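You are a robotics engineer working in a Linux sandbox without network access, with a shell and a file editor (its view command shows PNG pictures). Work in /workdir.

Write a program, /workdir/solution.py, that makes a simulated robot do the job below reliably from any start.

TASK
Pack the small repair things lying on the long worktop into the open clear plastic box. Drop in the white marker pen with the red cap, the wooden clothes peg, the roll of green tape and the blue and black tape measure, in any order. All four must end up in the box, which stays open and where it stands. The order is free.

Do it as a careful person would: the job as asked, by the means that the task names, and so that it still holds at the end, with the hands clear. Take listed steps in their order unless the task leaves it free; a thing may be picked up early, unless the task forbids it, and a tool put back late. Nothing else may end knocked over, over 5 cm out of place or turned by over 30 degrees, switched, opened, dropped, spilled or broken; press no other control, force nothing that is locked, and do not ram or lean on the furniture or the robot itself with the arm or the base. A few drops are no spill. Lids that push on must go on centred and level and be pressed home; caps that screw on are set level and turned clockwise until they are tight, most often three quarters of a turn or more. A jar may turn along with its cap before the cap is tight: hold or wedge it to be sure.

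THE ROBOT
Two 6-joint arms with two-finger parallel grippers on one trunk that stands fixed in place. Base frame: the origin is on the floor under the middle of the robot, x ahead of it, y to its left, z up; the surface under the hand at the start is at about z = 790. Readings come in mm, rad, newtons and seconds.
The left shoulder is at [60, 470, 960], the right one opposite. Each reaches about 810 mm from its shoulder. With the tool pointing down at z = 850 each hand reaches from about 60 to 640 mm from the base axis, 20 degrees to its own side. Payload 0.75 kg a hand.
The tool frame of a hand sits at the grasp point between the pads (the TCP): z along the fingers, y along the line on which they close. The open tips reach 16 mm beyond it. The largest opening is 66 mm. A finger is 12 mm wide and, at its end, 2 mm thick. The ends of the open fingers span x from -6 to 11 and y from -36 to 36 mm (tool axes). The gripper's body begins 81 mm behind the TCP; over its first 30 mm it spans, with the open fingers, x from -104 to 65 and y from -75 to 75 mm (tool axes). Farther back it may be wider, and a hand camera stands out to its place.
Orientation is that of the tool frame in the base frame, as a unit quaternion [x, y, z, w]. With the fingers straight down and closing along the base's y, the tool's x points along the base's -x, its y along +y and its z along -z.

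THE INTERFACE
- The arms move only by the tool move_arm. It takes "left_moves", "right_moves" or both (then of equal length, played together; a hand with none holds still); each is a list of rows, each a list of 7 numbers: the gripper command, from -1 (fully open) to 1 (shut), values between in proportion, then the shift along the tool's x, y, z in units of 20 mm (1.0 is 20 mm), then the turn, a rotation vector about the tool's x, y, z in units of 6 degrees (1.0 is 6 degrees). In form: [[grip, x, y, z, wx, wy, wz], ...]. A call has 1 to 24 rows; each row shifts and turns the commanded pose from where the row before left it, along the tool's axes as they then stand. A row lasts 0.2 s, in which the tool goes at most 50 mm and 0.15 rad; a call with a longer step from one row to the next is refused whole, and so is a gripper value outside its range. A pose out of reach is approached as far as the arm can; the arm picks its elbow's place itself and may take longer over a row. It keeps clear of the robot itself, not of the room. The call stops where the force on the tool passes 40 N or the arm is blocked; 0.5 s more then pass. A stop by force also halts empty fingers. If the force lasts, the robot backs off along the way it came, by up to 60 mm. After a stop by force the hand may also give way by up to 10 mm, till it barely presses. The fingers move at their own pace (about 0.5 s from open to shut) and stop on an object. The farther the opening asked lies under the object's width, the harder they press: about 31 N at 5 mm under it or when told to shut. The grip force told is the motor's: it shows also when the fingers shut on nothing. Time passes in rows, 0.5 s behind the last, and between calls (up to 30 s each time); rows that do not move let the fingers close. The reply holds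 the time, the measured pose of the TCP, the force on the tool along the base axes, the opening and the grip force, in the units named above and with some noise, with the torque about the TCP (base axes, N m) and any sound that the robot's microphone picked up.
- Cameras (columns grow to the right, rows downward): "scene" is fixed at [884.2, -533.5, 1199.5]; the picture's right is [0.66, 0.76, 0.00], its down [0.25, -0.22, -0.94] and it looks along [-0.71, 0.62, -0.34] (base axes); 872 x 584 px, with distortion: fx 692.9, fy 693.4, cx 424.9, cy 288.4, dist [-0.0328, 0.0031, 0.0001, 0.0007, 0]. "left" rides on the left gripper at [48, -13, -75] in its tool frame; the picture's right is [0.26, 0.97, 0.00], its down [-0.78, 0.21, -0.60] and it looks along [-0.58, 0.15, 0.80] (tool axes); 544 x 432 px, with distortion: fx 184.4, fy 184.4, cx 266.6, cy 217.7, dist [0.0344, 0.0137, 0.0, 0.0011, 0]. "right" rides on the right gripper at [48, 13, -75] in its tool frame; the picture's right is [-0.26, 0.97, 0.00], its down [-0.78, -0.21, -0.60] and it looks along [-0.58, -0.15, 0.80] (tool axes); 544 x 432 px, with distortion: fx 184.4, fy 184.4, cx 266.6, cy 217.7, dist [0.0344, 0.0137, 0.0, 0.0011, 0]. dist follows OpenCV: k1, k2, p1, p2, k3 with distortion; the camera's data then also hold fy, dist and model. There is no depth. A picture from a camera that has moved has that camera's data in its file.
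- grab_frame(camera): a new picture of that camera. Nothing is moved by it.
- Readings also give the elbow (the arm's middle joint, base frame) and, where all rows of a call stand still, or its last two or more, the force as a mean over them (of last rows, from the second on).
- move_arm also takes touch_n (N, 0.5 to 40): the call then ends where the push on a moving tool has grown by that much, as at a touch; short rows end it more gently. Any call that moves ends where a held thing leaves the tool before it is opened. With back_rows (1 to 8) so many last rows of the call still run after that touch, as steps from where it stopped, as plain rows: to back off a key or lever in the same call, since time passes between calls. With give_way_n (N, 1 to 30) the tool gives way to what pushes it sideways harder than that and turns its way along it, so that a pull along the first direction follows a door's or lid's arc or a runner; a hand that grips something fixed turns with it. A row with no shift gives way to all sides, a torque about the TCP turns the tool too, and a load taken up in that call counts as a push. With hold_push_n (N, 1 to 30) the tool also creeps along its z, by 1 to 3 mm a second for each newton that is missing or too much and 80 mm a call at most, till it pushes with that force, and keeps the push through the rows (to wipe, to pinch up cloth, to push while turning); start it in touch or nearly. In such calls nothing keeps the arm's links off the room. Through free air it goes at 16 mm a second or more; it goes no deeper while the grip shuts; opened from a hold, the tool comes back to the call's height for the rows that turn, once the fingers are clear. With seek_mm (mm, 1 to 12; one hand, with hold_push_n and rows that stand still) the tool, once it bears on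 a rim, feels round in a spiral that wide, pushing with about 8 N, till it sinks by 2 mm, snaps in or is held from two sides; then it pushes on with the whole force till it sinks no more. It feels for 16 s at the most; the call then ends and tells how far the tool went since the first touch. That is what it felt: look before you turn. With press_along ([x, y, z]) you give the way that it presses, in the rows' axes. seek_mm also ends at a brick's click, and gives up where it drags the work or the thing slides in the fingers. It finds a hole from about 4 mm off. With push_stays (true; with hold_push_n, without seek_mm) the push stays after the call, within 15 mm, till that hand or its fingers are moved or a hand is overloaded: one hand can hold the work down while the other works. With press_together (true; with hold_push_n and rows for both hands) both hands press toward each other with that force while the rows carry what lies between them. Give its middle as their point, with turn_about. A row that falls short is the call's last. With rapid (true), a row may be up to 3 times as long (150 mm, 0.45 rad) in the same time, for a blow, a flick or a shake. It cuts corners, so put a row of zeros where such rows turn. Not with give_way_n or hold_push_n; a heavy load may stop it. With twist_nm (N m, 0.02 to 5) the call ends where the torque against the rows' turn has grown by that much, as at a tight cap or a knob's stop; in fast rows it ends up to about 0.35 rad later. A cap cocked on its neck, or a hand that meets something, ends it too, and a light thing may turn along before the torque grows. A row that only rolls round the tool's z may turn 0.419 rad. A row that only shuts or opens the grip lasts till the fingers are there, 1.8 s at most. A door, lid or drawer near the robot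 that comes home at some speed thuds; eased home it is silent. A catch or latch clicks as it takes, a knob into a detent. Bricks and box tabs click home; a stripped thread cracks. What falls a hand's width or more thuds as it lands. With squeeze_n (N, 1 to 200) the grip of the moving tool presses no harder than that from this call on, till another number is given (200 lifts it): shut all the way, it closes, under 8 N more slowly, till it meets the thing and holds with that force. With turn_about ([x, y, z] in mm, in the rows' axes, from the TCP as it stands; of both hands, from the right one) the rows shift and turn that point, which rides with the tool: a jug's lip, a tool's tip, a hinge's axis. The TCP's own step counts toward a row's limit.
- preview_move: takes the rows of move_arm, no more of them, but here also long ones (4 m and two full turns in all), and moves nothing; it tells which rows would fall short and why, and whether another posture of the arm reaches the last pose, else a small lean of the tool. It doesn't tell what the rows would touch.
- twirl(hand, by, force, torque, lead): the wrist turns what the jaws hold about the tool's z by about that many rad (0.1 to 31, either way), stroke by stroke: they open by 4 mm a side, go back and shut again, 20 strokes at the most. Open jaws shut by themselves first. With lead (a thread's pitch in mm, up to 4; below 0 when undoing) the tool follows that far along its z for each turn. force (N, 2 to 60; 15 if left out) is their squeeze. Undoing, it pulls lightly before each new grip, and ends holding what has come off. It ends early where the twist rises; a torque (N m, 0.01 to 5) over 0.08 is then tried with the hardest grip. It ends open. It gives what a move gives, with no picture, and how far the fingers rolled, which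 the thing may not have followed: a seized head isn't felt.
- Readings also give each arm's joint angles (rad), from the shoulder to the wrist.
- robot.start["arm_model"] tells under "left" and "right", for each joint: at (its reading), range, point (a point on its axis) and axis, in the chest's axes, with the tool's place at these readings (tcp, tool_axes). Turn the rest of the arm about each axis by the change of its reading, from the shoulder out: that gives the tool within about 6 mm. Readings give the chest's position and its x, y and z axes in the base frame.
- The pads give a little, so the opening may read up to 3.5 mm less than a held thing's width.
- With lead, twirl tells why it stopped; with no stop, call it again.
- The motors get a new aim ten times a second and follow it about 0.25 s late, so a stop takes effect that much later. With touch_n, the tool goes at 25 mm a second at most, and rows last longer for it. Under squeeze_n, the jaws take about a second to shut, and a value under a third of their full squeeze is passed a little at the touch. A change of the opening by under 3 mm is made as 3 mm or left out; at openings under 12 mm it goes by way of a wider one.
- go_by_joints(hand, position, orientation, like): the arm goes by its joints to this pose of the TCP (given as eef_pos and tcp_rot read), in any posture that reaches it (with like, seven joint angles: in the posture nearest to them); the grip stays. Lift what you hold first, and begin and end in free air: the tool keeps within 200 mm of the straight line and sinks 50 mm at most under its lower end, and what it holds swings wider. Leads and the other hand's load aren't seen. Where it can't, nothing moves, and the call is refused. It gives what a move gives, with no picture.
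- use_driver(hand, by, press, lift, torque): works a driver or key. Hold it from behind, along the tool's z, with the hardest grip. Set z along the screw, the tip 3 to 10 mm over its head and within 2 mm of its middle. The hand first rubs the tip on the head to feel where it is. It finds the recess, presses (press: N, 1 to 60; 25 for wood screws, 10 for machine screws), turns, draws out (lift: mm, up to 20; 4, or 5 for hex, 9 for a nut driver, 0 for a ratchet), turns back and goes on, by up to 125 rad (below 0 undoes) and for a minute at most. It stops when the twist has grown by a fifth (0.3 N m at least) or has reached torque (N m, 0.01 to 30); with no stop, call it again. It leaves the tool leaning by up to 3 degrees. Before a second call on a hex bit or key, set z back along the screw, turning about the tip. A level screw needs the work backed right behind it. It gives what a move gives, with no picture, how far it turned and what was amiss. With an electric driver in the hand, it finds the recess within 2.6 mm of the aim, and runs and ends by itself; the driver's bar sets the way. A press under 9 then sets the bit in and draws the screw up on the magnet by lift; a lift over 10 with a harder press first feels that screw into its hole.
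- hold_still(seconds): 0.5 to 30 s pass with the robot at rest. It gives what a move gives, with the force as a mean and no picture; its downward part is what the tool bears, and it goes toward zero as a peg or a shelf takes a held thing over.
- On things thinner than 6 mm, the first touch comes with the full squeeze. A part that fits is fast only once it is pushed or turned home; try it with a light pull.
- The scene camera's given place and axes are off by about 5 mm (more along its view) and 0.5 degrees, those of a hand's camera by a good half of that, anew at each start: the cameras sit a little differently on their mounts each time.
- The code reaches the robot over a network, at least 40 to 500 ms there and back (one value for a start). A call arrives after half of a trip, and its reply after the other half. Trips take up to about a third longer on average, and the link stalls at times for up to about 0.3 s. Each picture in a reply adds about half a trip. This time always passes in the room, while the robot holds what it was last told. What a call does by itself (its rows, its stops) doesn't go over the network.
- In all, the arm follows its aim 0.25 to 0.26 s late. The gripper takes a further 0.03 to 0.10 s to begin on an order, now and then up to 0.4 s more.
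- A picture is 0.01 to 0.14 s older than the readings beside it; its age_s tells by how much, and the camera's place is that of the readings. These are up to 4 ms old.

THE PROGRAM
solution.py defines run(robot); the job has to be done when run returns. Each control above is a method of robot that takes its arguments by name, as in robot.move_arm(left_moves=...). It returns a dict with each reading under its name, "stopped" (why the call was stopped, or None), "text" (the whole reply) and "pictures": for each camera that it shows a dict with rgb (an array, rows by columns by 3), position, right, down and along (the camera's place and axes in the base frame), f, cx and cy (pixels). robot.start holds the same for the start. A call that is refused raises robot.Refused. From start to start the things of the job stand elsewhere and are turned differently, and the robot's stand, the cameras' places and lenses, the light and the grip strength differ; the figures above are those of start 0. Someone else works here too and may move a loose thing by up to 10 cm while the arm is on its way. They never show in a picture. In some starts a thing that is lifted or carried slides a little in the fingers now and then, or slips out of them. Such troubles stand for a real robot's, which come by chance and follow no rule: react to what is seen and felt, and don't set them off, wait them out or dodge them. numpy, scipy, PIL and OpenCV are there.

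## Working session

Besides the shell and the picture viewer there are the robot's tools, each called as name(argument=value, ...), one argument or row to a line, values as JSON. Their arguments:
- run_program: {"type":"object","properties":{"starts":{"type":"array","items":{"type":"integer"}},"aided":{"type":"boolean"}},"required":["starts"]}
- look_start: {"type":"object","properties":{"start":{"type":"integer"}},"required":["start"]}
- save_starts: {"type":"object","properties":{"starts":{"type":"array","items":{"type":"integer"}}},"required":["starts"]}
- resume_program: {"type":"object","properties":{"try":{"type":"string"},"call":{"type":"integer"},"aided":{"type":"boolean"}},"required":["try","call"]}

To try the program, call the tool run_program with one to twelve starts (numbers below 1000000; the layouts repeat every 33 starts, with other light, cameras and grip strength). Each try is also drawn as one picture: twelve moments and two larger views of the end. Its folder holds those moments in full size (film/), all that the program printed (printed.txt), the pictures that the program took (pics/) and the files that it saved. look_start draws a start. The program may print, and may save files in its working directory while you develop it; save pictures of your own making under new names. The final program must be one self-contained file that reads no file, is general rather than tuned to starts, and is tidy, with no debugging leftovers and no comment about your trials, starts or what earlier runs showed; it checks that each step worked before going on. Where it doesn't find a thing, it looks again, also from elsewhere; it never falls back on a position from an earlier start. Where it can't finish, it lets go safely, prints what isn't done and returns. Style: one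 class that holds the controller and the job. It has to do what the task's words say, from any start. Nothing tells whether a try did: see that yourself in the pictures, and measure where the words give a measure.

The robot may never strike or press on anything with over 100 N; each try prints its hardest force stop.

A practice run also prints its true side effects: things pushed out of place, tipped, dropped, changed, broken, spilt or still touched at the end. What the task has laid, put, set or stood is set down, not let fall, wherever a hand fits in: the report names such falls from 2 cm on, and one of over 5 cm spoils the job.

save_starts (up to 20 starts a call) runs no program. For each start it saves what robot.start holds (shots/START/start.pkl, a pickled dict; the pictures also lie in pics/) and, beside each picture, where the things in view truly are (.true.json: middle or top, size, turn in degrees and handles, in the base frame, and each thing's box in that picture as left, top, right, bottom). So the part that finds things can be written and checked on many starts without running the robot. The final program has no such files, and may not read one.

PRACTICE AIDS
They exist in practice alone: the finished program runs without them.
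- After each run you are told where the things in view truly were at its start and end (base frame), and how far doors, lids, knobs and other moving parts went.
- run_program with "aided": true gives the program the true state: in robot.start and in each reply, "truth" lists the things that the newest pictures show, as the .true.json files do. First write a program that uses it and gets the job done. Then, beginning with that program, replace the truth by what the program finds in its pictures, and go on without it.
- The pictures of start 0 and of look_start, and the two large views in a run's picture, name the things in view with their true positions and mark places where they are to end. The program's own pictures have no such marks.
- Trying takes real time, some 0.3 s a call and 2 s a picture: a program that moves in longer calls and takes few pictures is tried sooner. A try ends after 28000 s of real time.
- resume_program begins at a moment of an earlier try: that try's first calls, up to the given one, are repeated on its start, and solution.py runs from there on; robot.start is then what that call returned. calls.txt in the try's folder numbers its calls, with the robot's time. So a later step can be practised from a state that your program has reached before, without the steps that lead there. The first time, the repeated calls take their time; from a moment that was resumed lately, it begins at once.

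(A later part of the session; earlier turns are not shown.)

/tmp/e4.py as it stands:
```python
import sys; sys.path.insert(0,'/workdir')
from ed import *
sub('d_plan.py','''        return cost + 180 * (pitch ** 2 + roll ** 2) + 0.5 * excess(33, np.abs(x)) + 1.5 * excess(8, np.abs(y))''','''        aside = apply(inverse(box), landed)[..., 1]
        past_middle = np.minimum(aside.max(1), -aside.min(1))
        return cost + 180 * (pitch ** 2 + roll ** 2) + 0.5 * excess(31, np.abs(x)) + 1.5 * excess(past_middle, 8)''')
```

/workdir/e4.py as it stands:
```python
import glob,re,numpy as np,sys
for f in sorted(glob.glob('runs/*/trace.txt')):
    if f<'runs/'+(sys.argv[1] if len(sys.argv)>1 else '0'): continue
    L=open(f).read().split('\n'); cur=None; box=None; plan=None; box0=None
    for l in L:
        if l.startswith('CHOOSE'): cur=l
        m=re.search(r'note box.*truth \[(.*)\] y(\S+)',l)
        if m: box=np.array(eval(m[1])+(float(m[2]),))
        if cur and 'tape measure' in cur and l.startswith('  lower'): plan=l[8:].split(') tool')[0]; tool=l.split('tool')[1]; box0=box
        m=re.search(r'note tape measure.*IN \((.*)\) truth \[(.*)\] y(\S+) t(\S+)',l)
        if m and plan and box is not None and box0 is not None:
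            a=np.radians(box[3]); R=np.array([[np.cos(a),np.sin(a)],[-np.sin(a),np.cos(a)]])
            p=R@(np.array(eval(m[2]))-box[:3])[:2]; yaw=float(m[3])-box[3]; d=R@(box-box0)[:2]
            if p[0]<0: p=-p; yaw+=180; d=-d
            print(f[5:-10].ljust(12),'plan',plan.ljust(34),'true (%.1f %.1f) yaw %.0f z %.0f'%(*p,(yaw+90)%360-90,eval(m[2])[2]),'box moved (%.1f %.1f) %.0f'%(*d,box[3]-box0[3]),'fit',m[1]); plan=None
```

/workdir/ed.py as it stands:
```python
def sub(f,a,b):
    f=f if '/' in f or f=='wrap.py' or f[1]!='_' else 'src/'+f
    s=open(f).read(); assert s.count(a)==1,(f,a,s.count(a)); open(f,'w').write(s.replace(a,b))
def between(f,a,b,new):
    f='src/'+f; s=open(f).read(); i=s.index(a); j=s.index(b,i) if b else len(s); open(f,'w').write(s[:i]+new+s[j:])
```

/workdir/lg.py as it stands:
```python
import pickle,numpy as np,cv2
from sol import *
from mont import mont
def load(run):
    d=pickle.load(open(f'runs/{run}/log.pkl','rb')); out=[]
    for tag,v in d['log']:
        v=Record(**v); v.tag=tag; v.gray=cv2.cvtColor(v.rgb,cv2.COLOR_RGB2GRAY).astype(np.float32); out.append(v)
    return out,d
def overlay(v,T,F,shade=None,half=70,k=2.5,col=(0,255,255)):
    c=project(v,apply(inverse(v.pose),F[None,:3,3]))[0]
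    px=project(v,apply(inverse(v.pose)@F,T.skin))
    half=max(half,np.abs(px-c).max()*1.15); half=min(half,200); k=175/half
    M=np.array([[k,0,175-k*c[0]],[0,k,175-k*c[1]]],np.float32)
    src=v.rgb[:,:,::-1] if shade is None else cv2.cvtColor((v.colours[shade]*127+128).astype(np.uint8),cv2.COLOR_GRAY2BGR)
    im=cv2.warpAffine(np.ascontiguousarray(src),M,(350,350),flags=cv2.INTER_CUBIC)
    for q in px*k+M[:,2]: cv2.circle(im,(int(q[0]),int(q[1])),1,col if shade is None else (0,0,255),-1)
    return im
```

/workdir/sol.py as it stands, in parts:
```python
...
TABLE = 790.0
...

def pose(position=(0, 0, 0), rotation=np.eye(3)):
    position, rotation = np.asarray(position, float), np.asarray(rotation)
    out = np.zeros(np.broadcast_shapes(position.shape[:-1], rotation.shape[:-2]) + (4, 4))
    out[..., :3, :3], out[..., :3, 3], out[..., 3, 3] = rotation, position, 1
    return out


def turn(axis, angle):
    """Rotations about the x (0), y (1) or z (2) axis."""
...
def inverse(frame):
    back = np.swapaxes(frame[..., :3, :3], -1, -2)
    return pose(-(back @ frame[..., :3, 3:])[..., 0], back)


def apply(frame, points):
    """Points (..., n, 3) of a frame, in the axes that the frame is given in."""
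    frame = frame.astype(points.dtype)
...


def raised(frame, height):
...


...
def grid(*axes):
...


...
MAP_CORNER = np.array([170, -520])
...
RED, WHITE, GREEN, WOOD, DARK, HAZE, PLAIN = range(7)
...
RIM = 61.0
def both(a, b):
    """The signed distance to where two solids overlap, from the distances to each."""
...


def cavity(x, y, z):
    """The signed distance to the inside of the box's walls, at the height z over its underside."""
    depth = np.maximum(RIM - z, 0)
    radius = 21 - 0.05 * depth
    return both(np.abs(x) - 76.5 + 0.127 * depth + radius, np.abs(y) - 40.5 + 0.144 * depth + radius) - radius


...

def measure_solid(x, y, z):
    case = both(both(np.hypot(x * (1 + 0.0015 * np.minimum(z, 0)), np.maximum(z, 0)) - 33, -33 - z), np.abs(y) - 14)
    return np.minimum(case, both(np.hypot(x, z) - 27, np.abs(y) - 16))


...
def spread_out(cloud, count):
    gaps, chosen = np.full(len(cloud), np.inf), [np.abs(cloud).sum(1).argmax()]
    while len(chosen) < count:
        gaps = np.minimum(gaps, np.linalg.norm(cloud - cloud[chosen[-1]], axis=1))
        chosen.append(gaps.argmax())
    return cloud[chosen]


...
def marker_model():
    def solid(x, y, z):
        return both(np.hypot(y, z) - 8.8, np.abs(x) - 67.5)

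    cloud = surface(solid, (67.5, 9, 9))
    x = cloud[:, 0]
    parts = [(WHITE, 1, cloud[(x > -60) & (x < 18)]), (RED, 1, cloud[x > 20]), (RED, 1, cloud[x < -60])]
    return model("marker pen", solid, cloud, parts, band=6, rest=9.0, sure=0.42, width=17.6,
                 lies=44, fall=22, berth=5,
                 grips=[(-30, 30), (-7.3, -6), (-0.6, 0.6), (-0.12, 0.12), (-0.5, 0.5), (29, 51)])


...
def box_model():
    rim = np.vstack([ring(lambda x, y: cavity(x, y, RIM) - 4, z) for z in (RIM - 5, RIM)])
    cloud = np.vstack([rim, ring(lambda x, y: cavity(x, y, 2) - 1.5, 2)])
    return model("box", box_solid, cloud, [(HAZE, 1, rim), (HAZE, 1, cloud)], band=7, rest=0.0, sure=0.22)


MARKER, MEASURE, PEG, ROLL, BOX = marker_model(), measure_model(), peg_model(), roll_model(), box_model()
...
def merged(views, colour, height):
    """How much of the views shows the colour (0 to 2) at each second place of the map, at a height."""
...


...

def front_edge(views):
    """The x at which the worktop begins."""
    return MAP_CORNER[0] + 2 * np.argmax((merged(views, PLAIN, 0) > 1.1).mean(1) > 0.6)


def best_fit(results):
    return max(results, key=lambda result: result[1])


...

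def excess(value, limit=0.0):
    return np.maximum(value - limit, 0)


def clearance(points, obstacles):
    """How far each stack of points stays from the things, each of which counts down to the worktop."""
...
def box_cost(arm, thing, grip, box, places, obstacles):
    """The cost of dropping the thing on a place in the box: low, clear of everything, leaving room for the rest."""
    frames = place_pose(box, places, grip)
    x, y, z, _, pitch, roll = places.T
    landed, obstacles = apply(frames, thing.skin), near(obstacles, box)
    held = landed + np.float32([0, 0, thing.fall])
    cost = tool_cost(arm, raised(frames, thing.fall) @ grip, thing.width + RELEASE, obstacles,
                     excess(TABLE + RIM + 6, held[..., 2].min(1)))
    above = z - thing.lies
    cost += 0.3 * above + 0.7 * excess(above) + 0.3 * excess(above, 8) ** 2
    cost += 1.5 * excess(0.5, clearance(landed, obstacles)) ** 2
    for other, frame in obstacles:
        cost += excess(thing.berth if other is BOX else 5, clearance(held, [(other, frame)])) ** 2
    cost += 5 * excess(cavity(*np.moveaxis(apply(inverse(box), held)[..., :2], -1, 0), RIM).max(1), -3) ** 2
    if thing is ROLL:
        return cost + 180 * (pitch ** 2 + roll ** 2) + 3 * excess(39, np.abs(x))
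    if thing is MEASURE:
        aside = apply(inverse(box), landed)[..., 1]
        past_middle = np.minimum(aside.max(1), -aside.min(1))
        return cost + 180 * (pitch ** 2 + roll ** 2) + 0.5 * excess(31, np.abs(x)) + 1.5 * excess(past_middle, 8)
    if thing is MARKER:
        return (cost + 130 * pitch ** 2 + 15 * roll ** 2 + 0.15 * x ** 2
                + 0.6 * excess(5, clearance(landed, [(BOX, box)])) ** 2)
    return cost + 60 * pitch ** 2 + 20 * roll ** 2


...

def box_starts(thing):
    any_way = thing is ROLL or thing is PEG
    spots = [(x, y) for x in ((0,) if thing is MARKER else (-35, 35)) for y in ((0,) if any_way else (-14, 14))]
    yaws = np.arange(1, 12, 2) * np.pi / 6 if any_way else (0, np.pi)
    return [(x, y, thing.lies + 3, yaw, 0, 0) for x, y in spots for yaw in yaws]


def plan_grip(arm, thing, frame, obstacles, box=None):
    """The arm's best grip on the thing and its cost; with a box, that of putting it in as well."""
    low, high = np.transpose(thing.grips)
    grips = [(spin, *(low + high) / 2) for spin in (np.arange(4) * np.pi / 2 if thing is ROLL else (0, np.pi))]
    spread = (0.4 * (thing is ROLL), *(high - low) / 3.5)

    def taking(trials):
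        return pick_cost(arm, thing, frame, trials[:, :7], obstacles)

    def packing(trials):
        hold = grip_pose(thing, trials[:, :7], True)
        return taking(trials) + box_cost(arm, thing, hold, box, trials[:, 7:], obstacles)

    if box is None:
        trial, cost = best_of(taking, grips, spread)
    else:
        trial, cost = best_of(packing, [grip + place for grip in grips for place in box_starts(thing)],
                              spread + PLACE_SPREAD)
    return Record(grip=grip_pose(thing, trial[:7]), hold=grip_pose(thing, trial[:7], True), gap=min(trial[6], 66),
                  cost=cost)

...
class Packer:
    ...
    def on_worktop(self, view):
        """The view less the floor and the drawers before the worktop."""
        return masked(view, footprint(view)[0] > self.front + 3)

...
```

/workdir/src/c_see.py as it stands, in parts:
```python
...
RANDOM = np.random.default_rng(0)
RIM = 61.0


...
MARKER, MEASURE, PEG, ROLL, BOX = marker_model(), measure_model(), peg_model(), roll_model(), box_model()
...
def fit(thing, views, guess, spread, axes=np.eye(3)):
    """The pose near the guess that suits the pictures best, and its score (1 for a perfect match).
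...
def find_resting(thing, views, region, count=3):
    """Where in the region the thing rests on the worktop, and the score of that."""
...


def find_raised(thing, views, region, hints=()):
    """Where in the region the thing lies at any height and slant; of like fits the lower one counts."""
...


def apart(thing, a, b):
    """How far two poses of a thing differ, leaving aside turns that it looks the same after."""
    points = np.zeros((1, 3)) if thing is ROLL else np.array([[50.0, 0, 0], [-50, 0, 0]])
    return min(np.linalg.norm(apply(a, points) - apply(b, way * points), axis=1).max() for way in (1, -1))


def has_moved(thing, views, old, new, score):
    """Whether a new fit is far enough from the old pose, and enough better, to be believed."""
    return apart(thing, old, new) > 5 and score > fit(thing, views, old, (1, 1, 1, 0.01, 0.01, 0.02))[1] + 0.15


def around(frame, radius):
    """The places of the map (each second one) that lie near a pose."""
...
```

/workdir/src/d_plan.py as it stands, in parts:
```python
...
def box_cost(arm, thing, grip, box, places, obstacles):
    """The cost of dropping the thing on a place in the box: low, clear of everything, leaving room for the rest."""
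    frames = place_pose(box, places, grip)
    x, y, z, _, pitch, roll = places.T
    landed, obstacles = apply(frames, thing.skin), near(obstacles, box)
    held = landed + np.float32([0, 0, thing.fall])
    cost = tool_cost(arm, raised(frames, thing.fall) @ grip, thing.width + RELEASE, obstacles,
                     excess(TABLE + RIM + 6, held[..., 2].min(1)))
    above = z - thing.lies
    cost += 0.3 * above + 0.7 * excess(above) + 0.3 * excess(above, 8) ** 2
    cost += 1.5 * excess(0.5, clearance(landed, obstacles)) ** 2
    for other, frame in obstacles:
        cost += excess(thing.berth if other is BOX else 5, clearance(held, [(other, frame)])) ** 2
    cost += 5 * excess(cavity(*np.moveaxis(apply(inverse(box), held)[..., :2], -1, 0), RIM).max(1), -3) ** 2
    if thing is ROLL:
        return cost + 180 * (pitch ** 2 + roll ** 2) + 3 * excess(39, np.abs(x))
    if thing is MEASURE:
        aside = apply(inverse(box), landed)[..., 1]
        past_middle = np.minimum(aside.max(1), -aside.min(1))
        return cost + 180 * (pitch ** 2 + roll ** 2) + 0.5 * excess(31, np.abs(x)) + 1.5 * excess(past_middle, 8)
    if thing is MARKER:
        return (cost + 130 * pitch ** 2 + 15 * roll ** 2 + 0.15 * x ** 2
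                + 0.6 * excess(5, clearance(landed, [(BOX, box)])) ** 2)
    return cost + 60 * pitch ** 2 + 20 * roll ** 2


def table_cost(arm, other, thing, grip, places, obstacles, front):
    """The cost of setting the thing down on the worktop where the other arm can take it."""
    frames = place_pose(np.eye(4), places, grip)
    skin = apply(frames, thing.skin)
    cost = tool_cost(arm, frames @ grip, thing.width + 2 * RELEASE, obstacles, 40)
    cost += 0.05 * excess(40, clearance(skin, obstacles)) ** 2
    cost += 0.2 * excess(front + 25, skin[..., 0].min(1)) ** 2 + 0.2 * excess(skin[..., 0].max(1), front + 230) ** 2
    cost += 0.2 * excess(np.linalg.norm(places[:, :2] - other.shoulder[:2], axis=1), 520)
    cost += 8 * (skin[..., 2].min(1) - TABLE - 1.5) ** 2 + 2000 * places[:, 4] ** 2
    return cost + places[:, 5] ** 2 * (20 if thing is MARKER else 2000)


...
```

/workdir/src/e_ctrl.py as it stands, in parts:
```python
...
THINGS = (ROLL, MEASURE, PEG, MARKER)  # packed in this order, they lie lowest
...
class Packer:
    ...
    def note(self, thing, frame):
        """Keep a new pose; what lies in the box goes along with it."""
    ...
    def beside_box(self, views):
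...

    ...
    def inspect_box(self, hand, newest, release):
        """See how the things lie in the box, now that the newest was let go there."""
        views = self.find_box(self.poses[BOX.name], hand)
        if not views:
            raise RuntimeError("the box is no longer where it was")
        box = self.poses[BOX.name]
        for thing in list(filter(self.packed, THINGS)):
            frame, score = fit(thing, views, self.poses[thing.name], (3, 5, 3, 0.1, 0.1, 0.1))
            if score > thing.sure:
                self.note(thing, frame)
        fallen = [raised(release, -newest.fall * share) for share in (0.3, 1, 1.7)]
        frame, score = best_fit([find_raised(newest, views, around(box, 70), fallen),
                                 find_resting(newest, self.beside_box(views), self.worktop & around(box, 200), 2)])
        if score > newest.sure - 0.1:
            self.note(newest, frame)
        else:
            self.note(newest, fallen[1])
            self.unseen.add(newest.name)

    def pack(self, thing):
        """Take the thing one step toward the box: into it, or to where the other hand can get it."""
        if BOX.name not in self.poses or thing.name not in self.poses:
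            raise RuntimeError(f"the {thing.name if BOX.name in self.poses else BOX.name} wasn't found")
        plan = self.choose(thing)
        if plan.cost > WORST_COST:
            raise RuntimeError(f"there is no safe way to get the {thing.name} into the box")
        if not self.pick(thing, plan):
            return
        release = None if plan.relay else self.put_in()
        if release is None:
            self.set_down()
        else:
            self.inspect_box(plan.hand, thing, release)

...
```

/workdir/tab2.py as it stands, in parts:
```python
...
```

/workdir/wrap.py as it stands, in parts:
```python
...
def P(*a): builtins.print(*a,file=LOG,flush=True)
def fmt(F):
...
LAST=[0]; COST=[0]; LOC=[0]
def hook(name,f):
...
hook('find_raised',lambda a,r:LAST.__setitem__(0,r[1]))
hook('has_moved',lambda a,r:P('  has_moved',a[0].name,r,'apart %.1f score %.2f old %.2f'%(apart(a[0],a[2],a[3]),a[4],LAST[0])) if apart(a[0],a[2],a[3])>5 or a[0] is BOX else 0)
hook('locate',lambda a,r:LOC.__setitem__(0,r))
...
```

```bash
cd /workdir; sed -i "s/ tool=l.split('tool')\[1\];//" e4.py; python e4.py | cut -c1-190; python - <<'E'
import json,glob
for t in json.load(open('/workdir/shots/0/pics/000_scene.true.json'))['things']: print(t)
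E
```

```text
010_start0   plan [-29.  10.  45.] [181.  -1.  -9.] cost 23 true (31.5 -10.7) yaw -1 z 836 box moved (-0.0 -0.0) 0 fit -29.0 10.5 48.1 y1 p0 r9
011_start1   plan [30. 13. 54.] [181.  -1.   1.] cost 24 true (29.4 12.0) yaw 181 z 845 box moved (0.0 0.0) 0 fit 30.4 12.9 57.6 y1 p1 r-1
011_start2   plan [33. 10. 53.] [178.  -4.  -1.] cost 23 true (28.9 13.3) yaw 174 z 839 box moved (3.5 2.8) 2 fit 29.7 15.8 49.9 y2 p-0 r2
011_start3   plan [-31.  14.  51.] [180.  -1.   1.] cost 21 true (37.4 -15.5) yaw 180 z 830 box moved (-0.0 -0.0) 0 fit -34.4 16.0 38.7 y-0 p2 r0
011_start4   plan [35. -9. 54.] [167.  -6.   1.] cost 24 true (32.3 -7.9) yaw 166 z 845 box moved (-0.0 -0.0) 0 fit 33.1 -8.3 56.8 y167 p-6 r1
011_start5   plan [-31.  12.  45.] [ 3. -1.  4.] cost 17 true (30.6 -11.4) yaw 182 z 829 box moved (-0.0 -0.0) 0 fit -30.4 12.7 42.1 y3 p-0 r5
011_start6   plan [-29.  15.  51.] [185.  -2.   5.] cost 23 true (24.3 -14.6) yaw 186 z 844 box moved (-0.0 -0.0) 0 fit -28.3 14.1 55.6 y-175 p-2 r5
011_start7   plan [-27.  11.  45.] [-0. -5.  8.] cost 25 true (27.9 -11.6) yaw 182 z 832 box moved (0.0 0.0) 0 fit -27.9 11.5 42.1 y180 p5 r-8
011_start8   plan [-26.  17.  39.] [182.   3.   3.] cost 15 true (25.4 -14.2) yaw 185 z 834 box moved (-0.0 -0.0) 0 fit -27.3 16.3 44.5 y-178 p2 r3
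014_start1   plan [31.  4. 38.] [180.  -0.  -2.] cost 8 true (29.4 3.4) yaw 182 z 827 box moved (2.2 1.8) 2 fit 29.4 1.8 39.2 y1 p-7 r-3
014_start4   plan [33. -5. 38.] [180.   1.   2.] cost 11 true (31.4 -1.8) yaw 4 z 827 box moved (7.2 -3.6) -3 fit 30.8 -2.6 37.7 y-176 p-1 r0
016_start16  plan (32.7 -8.0 46.3 y175 p2 r0         true (29.7 -2.8) yaw -5 z 827 box moved (-0.0 -0.0) 0 fit 30.8 -3.0 39.4 y175 p8 r1
018_start49  plan (31.2 7.8 46.2 y-171 p3 r0         true (27.5 3.7) yaw 3 z 827 box moved (3.8 1.9) 3 fit 30.3 3.5 39.4 y-174 p13 r2
019_start35  plan (34.0 -8.0 45.4 y-180 p0 r0        true (27.9 -2.5) yaw 179 z 827 box moved (0.9 -1.1) -1 fit 28.5 -4.0 39.6 y-1 p-3 r-3
019_start37  plan (34.5 -8.1 45.6 y-180 p-0 r0       true (30.7 -2.6) yaw 5 z 827 box moved (2.9 -2.9) -3 fit 30.1 -3.4 38.3 y-175 p-3 r0
019_start39  plan (32.9 8.3 46.0 y-0 p0 r-1          true (30.4 3.7) yaw 175 z 827 box moved (3.2 2.7) 3 fit 28.7 2.7 38.5 y-5 p1 r-1
019_start43  plan (33.0 7.9 45.8 y180 p-1 r-0        true (33.0 2.3) yaw 177 z 827 box moved (4.6 3.6) 4 fit 31.5 1.3 38.8 y-4 p-2 r-1
019_start52  plan (31.0 -10.6 46.1 y9 p0 r-5         true (30.4 -7.1) yaw 192 z 827 box moved (6.6 -3.8) -2 fit 29.4 -6.3 40.0 y12 p0 r-0
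019_start54  plan (-35.2 9.3 51.1 y177 p5 r2         true (29.1 -4.0) yaw 180 z 827 box moved (2.5 -2.6) -3 fit -28.2 1.4 42.0 y180 p0 r15
019_start59  plan (33.6 -11.6 48.5 y9 p5 r-4         true (29.1 -7.5) yaw 10 z 827 box moved (2.2 -1.7) -2 fit 29.6 -7.8 39.0 y11 p-2 r-1
019_start61  plan (31.8 -8.5 46.0 y-1 p1 r-1         true (30.1 -4.9) yaw 186 z 827 box moved (9.5 -0.7) -7 fit 28.6 -3.4 38.9 y5 p4 r5
019_start64  plan (-29.8 14.2 55.4 y-168 p-8 r3      true (31.9 -4.9) yaw 189 z 827 box moved (0.5 -4.1) -1 fit -33.6 4.4 37.2 y10 p-3 r-0
{'name': 'marker pen', 'centre': [385.0, 296.0, 799.0], 'size': [135.0, 20.0, 18.0], 'yaw': 156.0, 'tilt': 0, 'foot_top_z': [790.0, 808.0], 'box': [608, 312, 671, 358]}
{'name': 'food box', 'centre': [499.0, 17.0, 820.0], 'size': [162.0, 90.0, 61.0], 'yaw': 5.0, 'tilt': 0, 'foot_top_z': [790.0, 851.0], 'box': [510, 359, 670, 475]}
{'name': 'clothes peg', 'centre': [473.0, 126.0, 795.0], 'size': [72.0, 12.0, 10.0], 'yaw': 45.0, 'tilt': 0, 'foot_top_z': [790.0, 800.0], 'box': [591, 389, 653, 402]}
{'name': 'insulating tape', 'centre': [409.0, -220.0, 799.0], 'size': [62.0, 62.0, 19.0], 'yaw': 147.0, 'tilt': 0, 'foot_top_z': [790.0, 809.0], 'box': [324, 456, 390, 511]}
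{'name': 'tape measure', 'centre': [362.0, -58.0, 823.0], 'size': [72.0, 32.0, 67.0], 'yaw': 29.0, 'tilt': 1, 'foot_top_z': [790.0, 857.0], 'box': [414, 359, 481, 426]}
{'name': 'teaspoon', 'centre': [575.0, -280.0, 797.0], 'size': [140.0, 29.0, 14.0], 'yaw': -85.0, 'tilt': 0, 'foot_top_z': [790.0, 804.0], 'handles': [[573.0, -261.0, 797.0]], 'box': [445, 571, 482, 594]}
{'name': 'mug', 'centre': [670.0, -220.0, 837.0], 'size': [116.0, 78.0, 95.0], 'yaw': -130.0, 'tilt': 0, 'foot_top_z': [790.0, 885.0], 'handles': [[636.0, -261.0, 845.0]], 'box': [492, 511, 672, 594]}
{'name': 'tumbler', 'centre': [650.0, 20.0, 836.0], 'size': [80.0, 78.0, 92.0], 'yaw': -90.0, 'tilt': 0, 'foot_top_z': [790.0, 882.0], 'box': [678, 396, 778, 476]}
{'name': 'tumbler', 'centre': [700.0, -80.0, 836.0], 'size': [80.0, 78.0, 92.0], 'yaw': -90.0, 'tilt': 0, 'foot_top_z': [790.0, 882.0], 'box': [667, 459, 787, 593]}
{'name': 'bottle brush', 'centre': [595.0, 350.0, 822.0], 'size': [328.0, 58.0, 65.0], 'yaw': -86.0, 'tilt': 0, 'foot_top_z': [790.0, 855.0], 'handles': [[590.0, 462.0, 803.0]], 'box': [736, 330, 852, 414]}
```

```bash
cd /workdir; cp -r src src_old4; cat pl.py; cat mk.sh
```

```text
from lg import *
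from tab2 import layout
import time,sys
N={'insulating tape':ROLL,'tape measure':MEASURE,'clothes peg':PEG,'marker pen':MARKER,'food box':BOX}
for s in eval(sys.argv[1]):
    L=layout(s); P=Packer.__new__(Packer)
    P.arms={h:Record(shoulder=np.array([60,470.*k,960]),shift=np.zeros(3),bias=np.zeros(6)) for h,k in SIDE.items()}
    P.poses={T.name:pose((*L[n]['centre'][:2],790+T.rest),attitude(np.radians(L[n]['yaw']))) for n,T in N.items()}
    P.relays=[]; P.front=min(F[0,3] for F in P.poses.values())-60; box=P.poses['box']; out=f'{s:2d} '; t0=time.time()
    for T in THINGS:
        tag=''
        while True:
            o=P.choose(T); tag+=o.hand[0]+('%.0f'%o.cost if o.relay else ''); a=P.arms[o.hand]; obs=P.obstacles(T)
            if not o.relay: break
            starts=[(x,y,TABLE+T.rest+1.5,yaw,0,0) for x in P.front+np.array([70,140]) for y in(-150,-75,0,75,150) for yaw in np.arange(4)*np.pi/2]
            pl,c=best_of(lambda p:table_cost(a,P.arms[OTHER[o.hand]],T,o.hold,p,obs,P.front),starts,(20,20,1,.3,.02,.05))
            F=place_pose(np.eye(4),pl,o.hold); P.poses[T.name]=pose((*F[:2,3],790+T.rest),attitude(np.arctan2(F[1,0],F[0,0]))); P.relays.append(T.name)
        F0=P.poses[T.name]; G=o.hold; pl,c=best_of(lambda p:box_cost(a,T,G,box,p,obs),box_starts(T),PLACE_SPREAD)
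        H=raised(place_pose(box,pl,G),T.fall); tool=H@G
        fc=clearance(apply(tool[None],finger_points(T.width+RELEASE)),obs)[0]; sk=clearance(apply(H[None],T.skin),obs)[0]
        d=np.arange(0,60,1.); fall=d[np.argmax(clearance(apply(raised(H,-d),T.skin),obs)<-0.5)]
        F=raised(H,-fall+2)
        if T is ROLL or T is MEASURE: F=pose((*F[:2,3],794+T.rest),attitude(np.arctan2(F[1,0],F[0,0])))
        P.poses[T.name]=F
        out+=f"|{tag:>4} s{np.degrees(np.linalg.norm(rotation_vector(o.grip[:3,:3]@G[:3,:3].T))):2.0f}{o.cost:3.0f} {pl[0]:3.0f},{pl[1]:3.0f},{(np.degrees(pl[3])+90)%180-90:3.0f} z{pl[2]+T.fall:2.0f}>{F[2,3]-790:2.0f} t{np.degrees(np.arccos(H[2,2])):2.0f} l{np.degrees(np.arccos(-tool[2,2])):2.0f} c{fc:.0f}/{sk:.0f} {span(a.shoulder,F0@o.grip):.0f}/{span(a.shoulder,tool):.0f}"
    print(out,round(time.time()-t0),flush=True)
cd /workdir; cat src/[a-z]_*.py > sol.py
```

```bash
cd /workdir; cat > p1.py <<'E'
from ed import *
between('c_see.py','def cavity','def measure_solid','''def box_outline(x, y, z):
    """The signed distance to the inside of the box's walls as they look, at the height z over its underside."""
    depth = np.maximum(RIM - z, 0)
    radius = 21 - 0.05 * depth
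    return both(np.abs(x) - 76.5 + 0.127 * depth + radius, np.abs(y) - 40.5 + 0.144 * depth + radius) - radius


def cavity(x, y, z):
    """The same for the room that things have in the box, which ends straight across each corner."""
    return np.maximum(box_outline(x, y, z), (np.abs(x) + np.abs(y) - 96 + 0.22 * excess(RIM, z)) / np.sqrt(2))


def box_solid(x, y, z):
    return both(np.maximum(box_outline(x, y, RIM) - 4.5, np.minimum(-cavity(x, y, z), z - 2)), z - RIM)


''')
sub('c_see.py','    depth = np.maximum(RIM - z, 0)\n    radius','    depth = excess(RIM, z)\n    radius')
sub('d_plan.py','''def excess(value, limit=0.0):
    return np.maximum(value - limit, 0)


''','')
sub('a_geom.py','''def pose(position''','''def excess(value, limit=0.0):
    return np.maximum(value - limit, 0)


def pose(position''')
sub('c_see.py','cavity(x, y, RIM) - 4, z)','box_outline(x, y, RIM) - 4, z)')
sub('c_see.py','cavity(x, y, 2) - 1.5','box_outline(x, y, 2) - 1.5')
sub('c_see.py','''    gaps, chosen = np.full(len(cloud), np.inf), [np.abs(cloud).sum(1).argmax()]
    while len(chosen) < count:
        gaps = np.minimum(gaps, np.linalg.norm(cloud - cloud[chosen[-1]], axis=1))
        chosen.append(gaps.argmax())
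''','''    """Some points of the cloud that lie far apart, its corners first."""
    chosen = list(dict.fromkeys((cloud @ grid([-1, 1], [-1, 1], [-1, 0, 1]).T).argmax(0)))
    while len(chosen) < count:
        chosen.append(np.linalg.norm(cloud[:, None] - cloud[chosen], axis=-1).min(1).argmax())
''')
between('c_see.py','def front_edge','def best_fit','''def front_edge(views):
    """The x at which the worktop begins; from the robot's side, the lower edge of its front face tells it."""
    return MAP_CORNER[0] + 2 * np.argmax((merged(views, PLAIN, -30) > 1.1).mean(1) > 0.6)


''')
sub('e_ctrl.py','self.front + 3)','self.front + 5)')
sub('c_see.py','lies=44, fall=22','lies=37, fall=18')
between('d_plan.py','    if thing is MEASURE:\n        aside','    return cost + 60 * pitch','''    if thing is MEASURE:  # at the other end and to one side, splayed so as to open a lane for the marker
        along = (inverse(box) @ frames)[:, :3, 0]
        splay = -along[:, 0] * along[:, 1] * np.sign(x * y)
        return (cost + 180 * (pitch ** 2 + roll ** 2) + 200 * (splay - 0.14) ** 2
                + excess(31, np.abs(x)) + excess(6, np.abs(y)))
    if thing is MARKER:  # slanting down into that lane
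        return cost + 15 * roll ** 2
''')
between('d_plan.py','def box_starts','def plan_grip','''def box_starts(thing):
    if thing is MARKER:
        return [(x, y, thing.lies + 3, yaw, -0.03 * x * np.cos(yaw), 0)
                for x in (-10, 10) for y in (-15, 15) for yaw in (0, np.pi)]
    asides, yaws = ((-6, 6), (0, np.pi)) if thing is MEASURE else ((0,), np.arange(1, 12, 2) * np.pi / 6)
    return [(x, y, thing.lies + 3, yaw, 0, 0) for x in (-33, 33) for y in asides for yaw in yaws]


''')
E
python p1.py; sh mk.sh; time python -c "
from sol import *
print(MEASURE.skin[:12].round(1), MARKER.skin[:12].round(1))"; time python pl.py "range(0,8)"
```

```text
[[-34.8 -13.1 -33. ]
 [-34.6 -14.  -27.8]
 [-24.3 -14.   22.3]
 [-34.7  13.  -32.6]
 [-33.9  14.  -29.1]
 [-23.8  14.   22.8]
 [ 34.7 -14.  -32. ]
 [ 23.9 -14.   22.8]
 [ 34.4  14.  -32.6]
 [ 34.5  14.  -31.9]
 [ 23.2  14.   23.4]
 [  1.   16.  -10.3]] [[-67.5  -6.9  -5.5]
 [-67.5  -8.8   0.4]
 [-67.4  -6.7   5.7]
 [-67.5   6.   -6.4]
 [-67.5   8.6   1.6]
 [-67.5   5.8   6.6]
 [ 67.5  -7.2  -5.1]
 [ 67.5  -8.8   0.6]
 [ 67.5  -5.2   7.1]
 [ 67.5   4.5  -7.6]
 [ 67.5   8.5  -2.3]
 [ 67.5   7.1   5.3]]
 0 |   r s 0 28 -39,  1, 76 z29>14 t11 l18 c4/2 472/578|   r s 1 21  31, -6, 10 z49>37 t 4 l34 c4/2 422/577|   l s 3  5 -31,  4, 41 z41>30 t13 l14 c5/5 532/565|   l s 1 19  -5, 16,  7 z66>49 t18 l15 c7/4 363/565 13
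 1 |   l s 2 21 -39, -2,-90 z21>14 t 1 l23 c5/1 582/556|   l s 0  2  33, -6,  8 z45>37 t 0 l 7 c5/1 441/559|   l s13  5 -18,  8, 30 z41>30 t 1 l13 c5/5 452/565|   l s10 21  -5, 16,  7 z65>48 t18 l12 c5/4 404/565 19
 2 |   r s 1 26 -39, -3,-77 z27>14 t10 l25 c4/2 355/578|   l s 0  1  33, -6,  8 z45>37 t 0 l 0 c5/2 540/546|   l s 7 22 -31,  1, 39 z40>29 t 0 l12 c5/6 565/539|   l s 1 17  -9, 16,  8 z61>44 t22 l13 c7/3 358/525 21
 3 |   l s 2 27 -39, -2,-89 z21>14 t 2 l25 c4/1 581/537|   l s 1 14  32,  5, -8 z46>37 t 2 l30 c4/2 412/566|   l s 6  3 -30,  2,-45 z41>30 t 3 l13 c8/5 463/565|   l s 3 17  -4,-16, -7 z65>48 t18 l18 c7/4 383/565 17
 4 |   r s 1  9  39, -2,-90 z22>14 t 4 l19 c5/1 370/562|   l s 1  8 -33, -6, -9 z45>37 t 1 l24 c4/1 560/560|   l s 2 17  28,  4,-22 z42>31 t 7 l34 c4/5 436/582|   l s 7 24   9, 17, -8 z64>47 t22 l33 c5/3 387/564 15
 5 |r22l s 0  3 -39,  2, 87 z21>14 t 1 l10 c12/1 461/561|   l s 1  4  32,  6, -8 z46>37 t 2 l13 c5/2 564/530|   l s 3  2 -34,  3, 42 z41>30 t 1 l12 c9/5 465/565|   l s 1 13  -9,-16, -8 z55>38 t26 l19 c7/3 340/539 27
 6 |   r s 0  4 -39,  1,-86 z21>14 t 1 l13 c7/1 475/561|   r s 0  6  34,  7, -6 z47>37 t 6 l12 c4/2 522/559|l23r s 0  3 -34,  4, 42 z41>30 t 5 l14 c5/5 519/565|   l s 1 22  -8,-15, -8 z63>38 t23 l34 c4/4 406/580 21
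 7 |r32l s 0 12  39, -1,-85 z23>14 t 5 l20 c4/1 552/566|   l s 0 21 -31, -6,-11 z50>37 t 6 l30 c4/2 423/577|   l s13  8  31, -1,-42 z41>30 t 6 l19 c5/5 516/565|   l s 1 19   4, 16, -7 z65>48 t20 l26 c8/4 412/566 26
real	0m2.857s
user	0m2.936s
sys	0m0.091s

real	2m40.273s
user	2m38.574s
sys	0m0.058s
```

```bash
cd /workdir; cat > p2.py <<'E'
from ed import *
between('d_plan.py','    return cost + 60 * pitch','def table_cost','''    for other, frame in obstacles:  # the peg lies across the roll, out of that lane
        if other is MEASURE:
            lane = (0, -22 * np.sign((inverse(box) @ frame)[1, 3]))
            cost += 0.03 * excess(32, np.linalg.norm(plan_view - lane, axis=-1).min(1)) ** 2
    return cost + 60 * pitch ** 2 + 20 * roll ** 2


''')
sub('d_plan.py','''    cost += 5 * excess(cavity(*np.moveaxis(apply(inverse(box), held)[..., :2], -1, 0), RIM).max(1), -3) ** 2
''','''    plan_view = apply(inverse(box), landed)[..., :2]
    cost += 5 * excess(cavity(plan_view[..., 0], plan_view[..., 1], RIM).max(1), -3) ** 2
''')
E
python p2.py; sh mk.sh; (python pl.py "range(0,8)" > v/p1.txt &  python pl.py "range(8,16)" > v/p2.txt; wait); cat v/p1.txt v/p2.txt
```

```text
 0 |   r s 0 28 -39,  1, 76 z29>14 t11 l18 c4/2 472/578|   r s 1 21  31, -6, 10 z49>37 t 4 l34 c4/2 422/577|   l s 3  5 -33, -1,-49 z41>30 t 1 l15 c9/5 526/565|   l s 1 24  -9, 14, 10 z58>37 t32 l25 c5/2 315/562 14
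 1 |   l s 2 21 -39, -2,-90 z21>14 t 1 l23 c5/1 582/556|   l s 0  2  33, -6,  8 z45>37 t 0 l 7 c5/1 441/559|   l s 2  6 -34, -1,-44 z42>31 t15 l15 c4/5 461/565|   l s 2 16  -9, 16,  8 z55>37 t23 l17 c5/3 407/544 20
 2 |   r s 1 26 -39, -3,-77 z27>14 t10 l25 c4/2 355/578|   l s 0  1  33, -6,  8 z45>37 t 0 l 0 c5/2 540/546|   l s11 23 -36, -3,-38 z41>30 t 5 l11 c4/5 564/565|   l s 0 13  -9, 16,  8 z55>37 t23 l 8 c4/3 349/541 18
 3 |   l s 2 27 -39, -2,-89 z21>14 t 2 l25 c4/1 581/537|   l s 1 14  32,  5, -8 z46>37 t 2 l30 c4/2 412/566|   l s 2  4 -37,  6, 38 z41>30 t 9 l10 c5/5 498/564|   l s 3 24  -9,-17, -7 z55>37 t34 l25 c10/2 308/562 15
 4 |   r s 1  9  39, -2,-90 z22>14 t 4 l19 c5/1 370/562|   l s 1  8 -33, -6, -9 z45>37 t 1 l24 c4/1 560/560|   l s 5 21  35, -2, 41 z43>32 t29 l34 c4/5 457/581|   l s 7 22   9, 16, -8 z58>36 t23 l34 c4/3 385/564 13
 5 |r22l s 0  3 -39,  2, 87 z21>14 t 1 l10 c12/1 461/561|   l s 1  4  32,  6, -8 z46>37 t 2 l13 c5/2 564/530|   l s 3  3 -34,  3, 42 z41>30 t 1 l12 c9/5 466/565|   l s 1 13  -9,-16, -8 z55>38 t26 l19 c7/3 340/539 23
 6 |   r s 0  4 -39,  1,-86 z21>14 t 1 l13 c7/1 475/561|   r s 0  6  34,  7, -6 z47>37 t 6 l12 c4/2 522/559|l23r s 0  3 -34,  4, 42 z41>30 t 5 l14 c5/5 519/565|   l s 1 22  -8,-15, -8 z63>38 t23 l34 c4/4 406/580 20
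 7 |r32l s 0 12  39, -1,-85 z23>14 t 5 l20 c4/1 552/566|   l s 0 21 -31, -6,-11 z50>37 t 6 l30 c4/2 423/577|   l s 4  8  35, -3, 45 z42>31 t17 l18 c4/5 518/565|   l s 2 30   9, 17, -7 z55>36 t37 l29 c12/2 370/562 29
 8 |   r s 0  0 -39,  1, 86 z21>14 t 0 l 3 c15/1 388/561|   r s 6 18  32,  6, -8 z46>37 t 2 l21 c6/2 580/516|l22r s 1  1 -33,  2, 46 z40>29 t 1 l 6 c13/5 519/564|l33r s 2 16  -9,-16, -8 z55>38 t26 l21 c6/3 534/525 25
 9 |   r s 0  9  39,  2, 82 z23>14 t 5 l 9 c4/1 468/561|   r s 1  6 -32,  6,  8 z46>37 t 1 l23 c4/2 442/560|   l s 3  5  34,  1,-46 z41>30 t 5 l18 c7/5 470/565|   l s 3 21   9,-17,  7 z56>38 t31 l25 c4/3 412/561 15
10 |   r s 0  0 -39,  0,-86 z21>14 t 0 l 3 c15/1 423/560|   l s 0  3  33,  6, -7 z46>37 t 1 l15 c6/2 445/559|   l s22 15 -36,  5, 37 z41>30 t 5 l32 c4/5 567/566|   l s 2 13  -9,-18, -7 z56>39 t28 l28 c5/3 418/562 17
11 |   r s 0 25  39, -3, 67 z27>14 t12 l14 c4/1 537/577|   r s 1 13 -31,  6, 10 z47>37 t 4 l33 c4/2 443/561|   l s 1 14  35,  3,-43 z43>32 t14 l25 c4/5 543/581|   l s 1 27   9,-16,  9 z60>39 t34 l26 c4/2 419/562 13
12 |   r s 0  1 -39,  1,-87 z21>14 t 0 l 2 c15/2 269/526|   r s 1  3  33,  6, -8 z45>37 t 1 l 9 c5/2 451/542|   l s 1  6 -34,  3, 42 z41>30 t 3 l25 c4/5 488/565|   l s 1 14  -9,-17, -7 z56>39 t28 l29 c5/3 460/551 17
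13 |   r s 0  1  39,  0,-86 z21>14 t 0 l 2 c15/1 433/552|   r s 1  4 -32, -6, -8 z45>37 t 0 l13 c4/2 459/559|   l s16 18  30, -0, 52 z43>32 t 6 l32 c6/5 487/566|   l s 3 23   9, 16, -7 z56>37 t34 l34 c4/3 436/563 12
14 |r38l s 0 19  39, -0,-79 z25>14 t 8 l19 c4/1 500/577|   l s 0 22 -30, -5, -8 z48>37 t 6 l31 c4/1 405/577|   l s 7  7  36, -3, 45 z42>31 t15 l17 c4/5 445/565|   l s 2 38   3, 17, -4 z66>58 t16 l22 c8/2 380/565 24
15 |r21l s 0  1  39, -0, 82 z21>14 t 1 l 5 c13/1 488/561|r21l s 0  1 -33,  6,  8 z45>37 t 1 l 2 c4/1 516/559|   l s 1  2  31, -0,-51 z41>30 t 4 l 7 c7/5 401/564|   l s 1 15   9,-16,  8 z55>37 t24 l22 c4/3 357/511 30
```

```bash
cd /workdir; grep -h -A1 "has_moved" runs/019*/trace.txt | grep -v "^--" | awk '/has_moved/{n=split($0,a," "); g=a[n-2]-a[n]; if (g>0.08 && $2!="box") {print; getline; print substr($0,1,170)}}'; echo; grep -h "has_moved box" runs/019*/trace.txt | awk '{print $3,$5,$7,$9}' | sort -k2 -n | tail -8
```

```text
  has_moved clothes peg False apart 25.1 score 0.69 old 0.54
  hold score 0.54 in tool [ 9.1 -0.  13.6] d [0. 0. 0.] [0. 0. 0.] room (330.3 -26.0 885.5 y-46 p-0 r1) truth [327.0, -28.0, 885.0] y-46.0 t1
  has_moved clothes peg True apart 12.3 score 0.78 old 0.62
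  hold score 0.62 in tool [ 3.  -0.9 17.3] d [-6.8 -0.9  4.5] [0. 8. 2.] room (531.1 -43.3 881.8 y-167 p-8 r-6) truth [518.0, -48.0, 883.0] y14.0 t6
  has_moved clothes peg True apart 22.2 score 0.74 old 0.58
  hold score 0.58 in tool [-4.8 -0.8 15. ] d [-11.7  -0.8   2.4] [ 0. 20.  3.] room (341.4 -33.6 884.6 y-30 p21 r-0) truth [334.0, -29.0, 886.0] y-27.0 t0
  has_moved clothes peg False apart 46.2 score 0.77 old 0.64
  hold score 0.64 in tool [-4.8 -0.8 15. ] d [0. 0. 0.] [0. 0. 0.] room (521.9 -74.9 885.6 y17 p9 r2) truth [514.0, -79.0, 884.0] y19.0 t12
  has_moved clothes peg True apart 44.6 score 0.86 old 0.69
  hold score 0.69 in tool [19.1 -1.1 21. ] d [ 9.3 -1.1  8.4] [ 1. 38.  3.] room (365.5 -51.6 876.0 y-4 p38 r-2) truth [373.0, -51.0, 886.0] y179.0 t0
  has_moved tape measure False apart 20.4 score 0.81 old 0.73
  hold score 0.73 in tool [-0.2 -0.  25.2] d [0. 0. 0.] [0. 0. 0.] room (368.5 -41.7 903.1 y134 p0 r-0) truth [368.0, -41.0, 904.0] y-46.0 t1
  has_moved clothes peg True apart 10.7 score 0.59 old 0.43
  hold score 0.43 in tool [-0.2  0.1 17. ] d [-4.8  0.1  1.3] [-0.  9. -0.] room (457.9 -104.3 886.9 y123 p-6 r-1) truth [461.0, -100.0, 886.0] y-58.0 t3

False 3.5 0.52 0.51
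False 3.8 0.47 0.47
False 4.2 0.41 0.40
False 4.7 0.17 0.10
False 4.8 0.39 0.09
False 4.9 0.23 0.08
False 6.1 0.16 0.20
False 7.9 0.51 0.48
```

```bash
cd /workdir; cat > p3.py <<'E'
from ed import *
sub('c_see.py','0.01, 0.01, 0.02))[1] + 0.15','0.01, 0.01, 0.02))[1] + 0.2')
sub('c_see.py','RIM = 61.0\n',"FLOOR, RIM = 3.5, 61.0  # of the box, over the worktop\n")
sub('c_see.py','def apart(thing','''def settled(thing, views, frame, score):
    """A fit in the box, or one square on its floor if the thing goes there and that suits the pictures about as well."""
    if thing is not ROLL and thing is not MEASURE:
        return frame, score
    square = pose((*frame[:2, 3], TABLE + FLOOR + thing.rest), turn(2, np.arctan2(frame[1, 0], frame[0, 0])))
    square, rival = fit(thing, views, square, (4, 4, 0, 0, 0, 0.08))
    return (square, rival) if rival > score - 0.08 else (frame, score)


def apart(thing''')
between('e_ctrl.py','''        for thing in list(filter(self.packed, THINGS)):
            frame, score = fit(thing, views, self''','    def pack(self','''        fallen = [raised(release, -newest.fall * share) for share in (0.3, 1, 1.7)]
        for thing in [*filter(self.packed, THINGS), newest]:
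            if thing is newest:
                frame, score = settled(thing, views, *find_raised(thing, views, around(box, 70), fallen))
            else:
                frame, score = settled(thing, views, *fit(thing, views, self.poses[thing.name], (3, 3, 3) + (0.1,) * 3))
            outside, rival = find_resting(thing, self.beside_box(views), self.worktop & around(box, 200), 2)
            if rival > max(score, thing.sure + 0.05):
                self.note(thing, outside)
            elif score > thing.sure - 0.1 * (thing is newest):
                self.note(thing, frame)
            elif thing is newest:
                self.note(thing, fallen[1])
                self.unseen.add(thing.name)

''')
sub('wrap.py',"hook('has_moved'","""hook('settled',lambda a,r:P('  settled',a[0].name,'%.2f -> %.2f'%(a[3],LAST[0]),'square' if r[0] is not a[2] else ''))
hook('find_resting',lambda a,r:P('  resting',a[0].name,fmt(r[0]),'%.2f'%r[1]))
hook('has_moved'""")
E
python p3.py; sh mk.sh; python -c "import sol"; cat solution.py
```

```text
import sys; sys.path.insert(0,'/workdir')
from wrap import run
```

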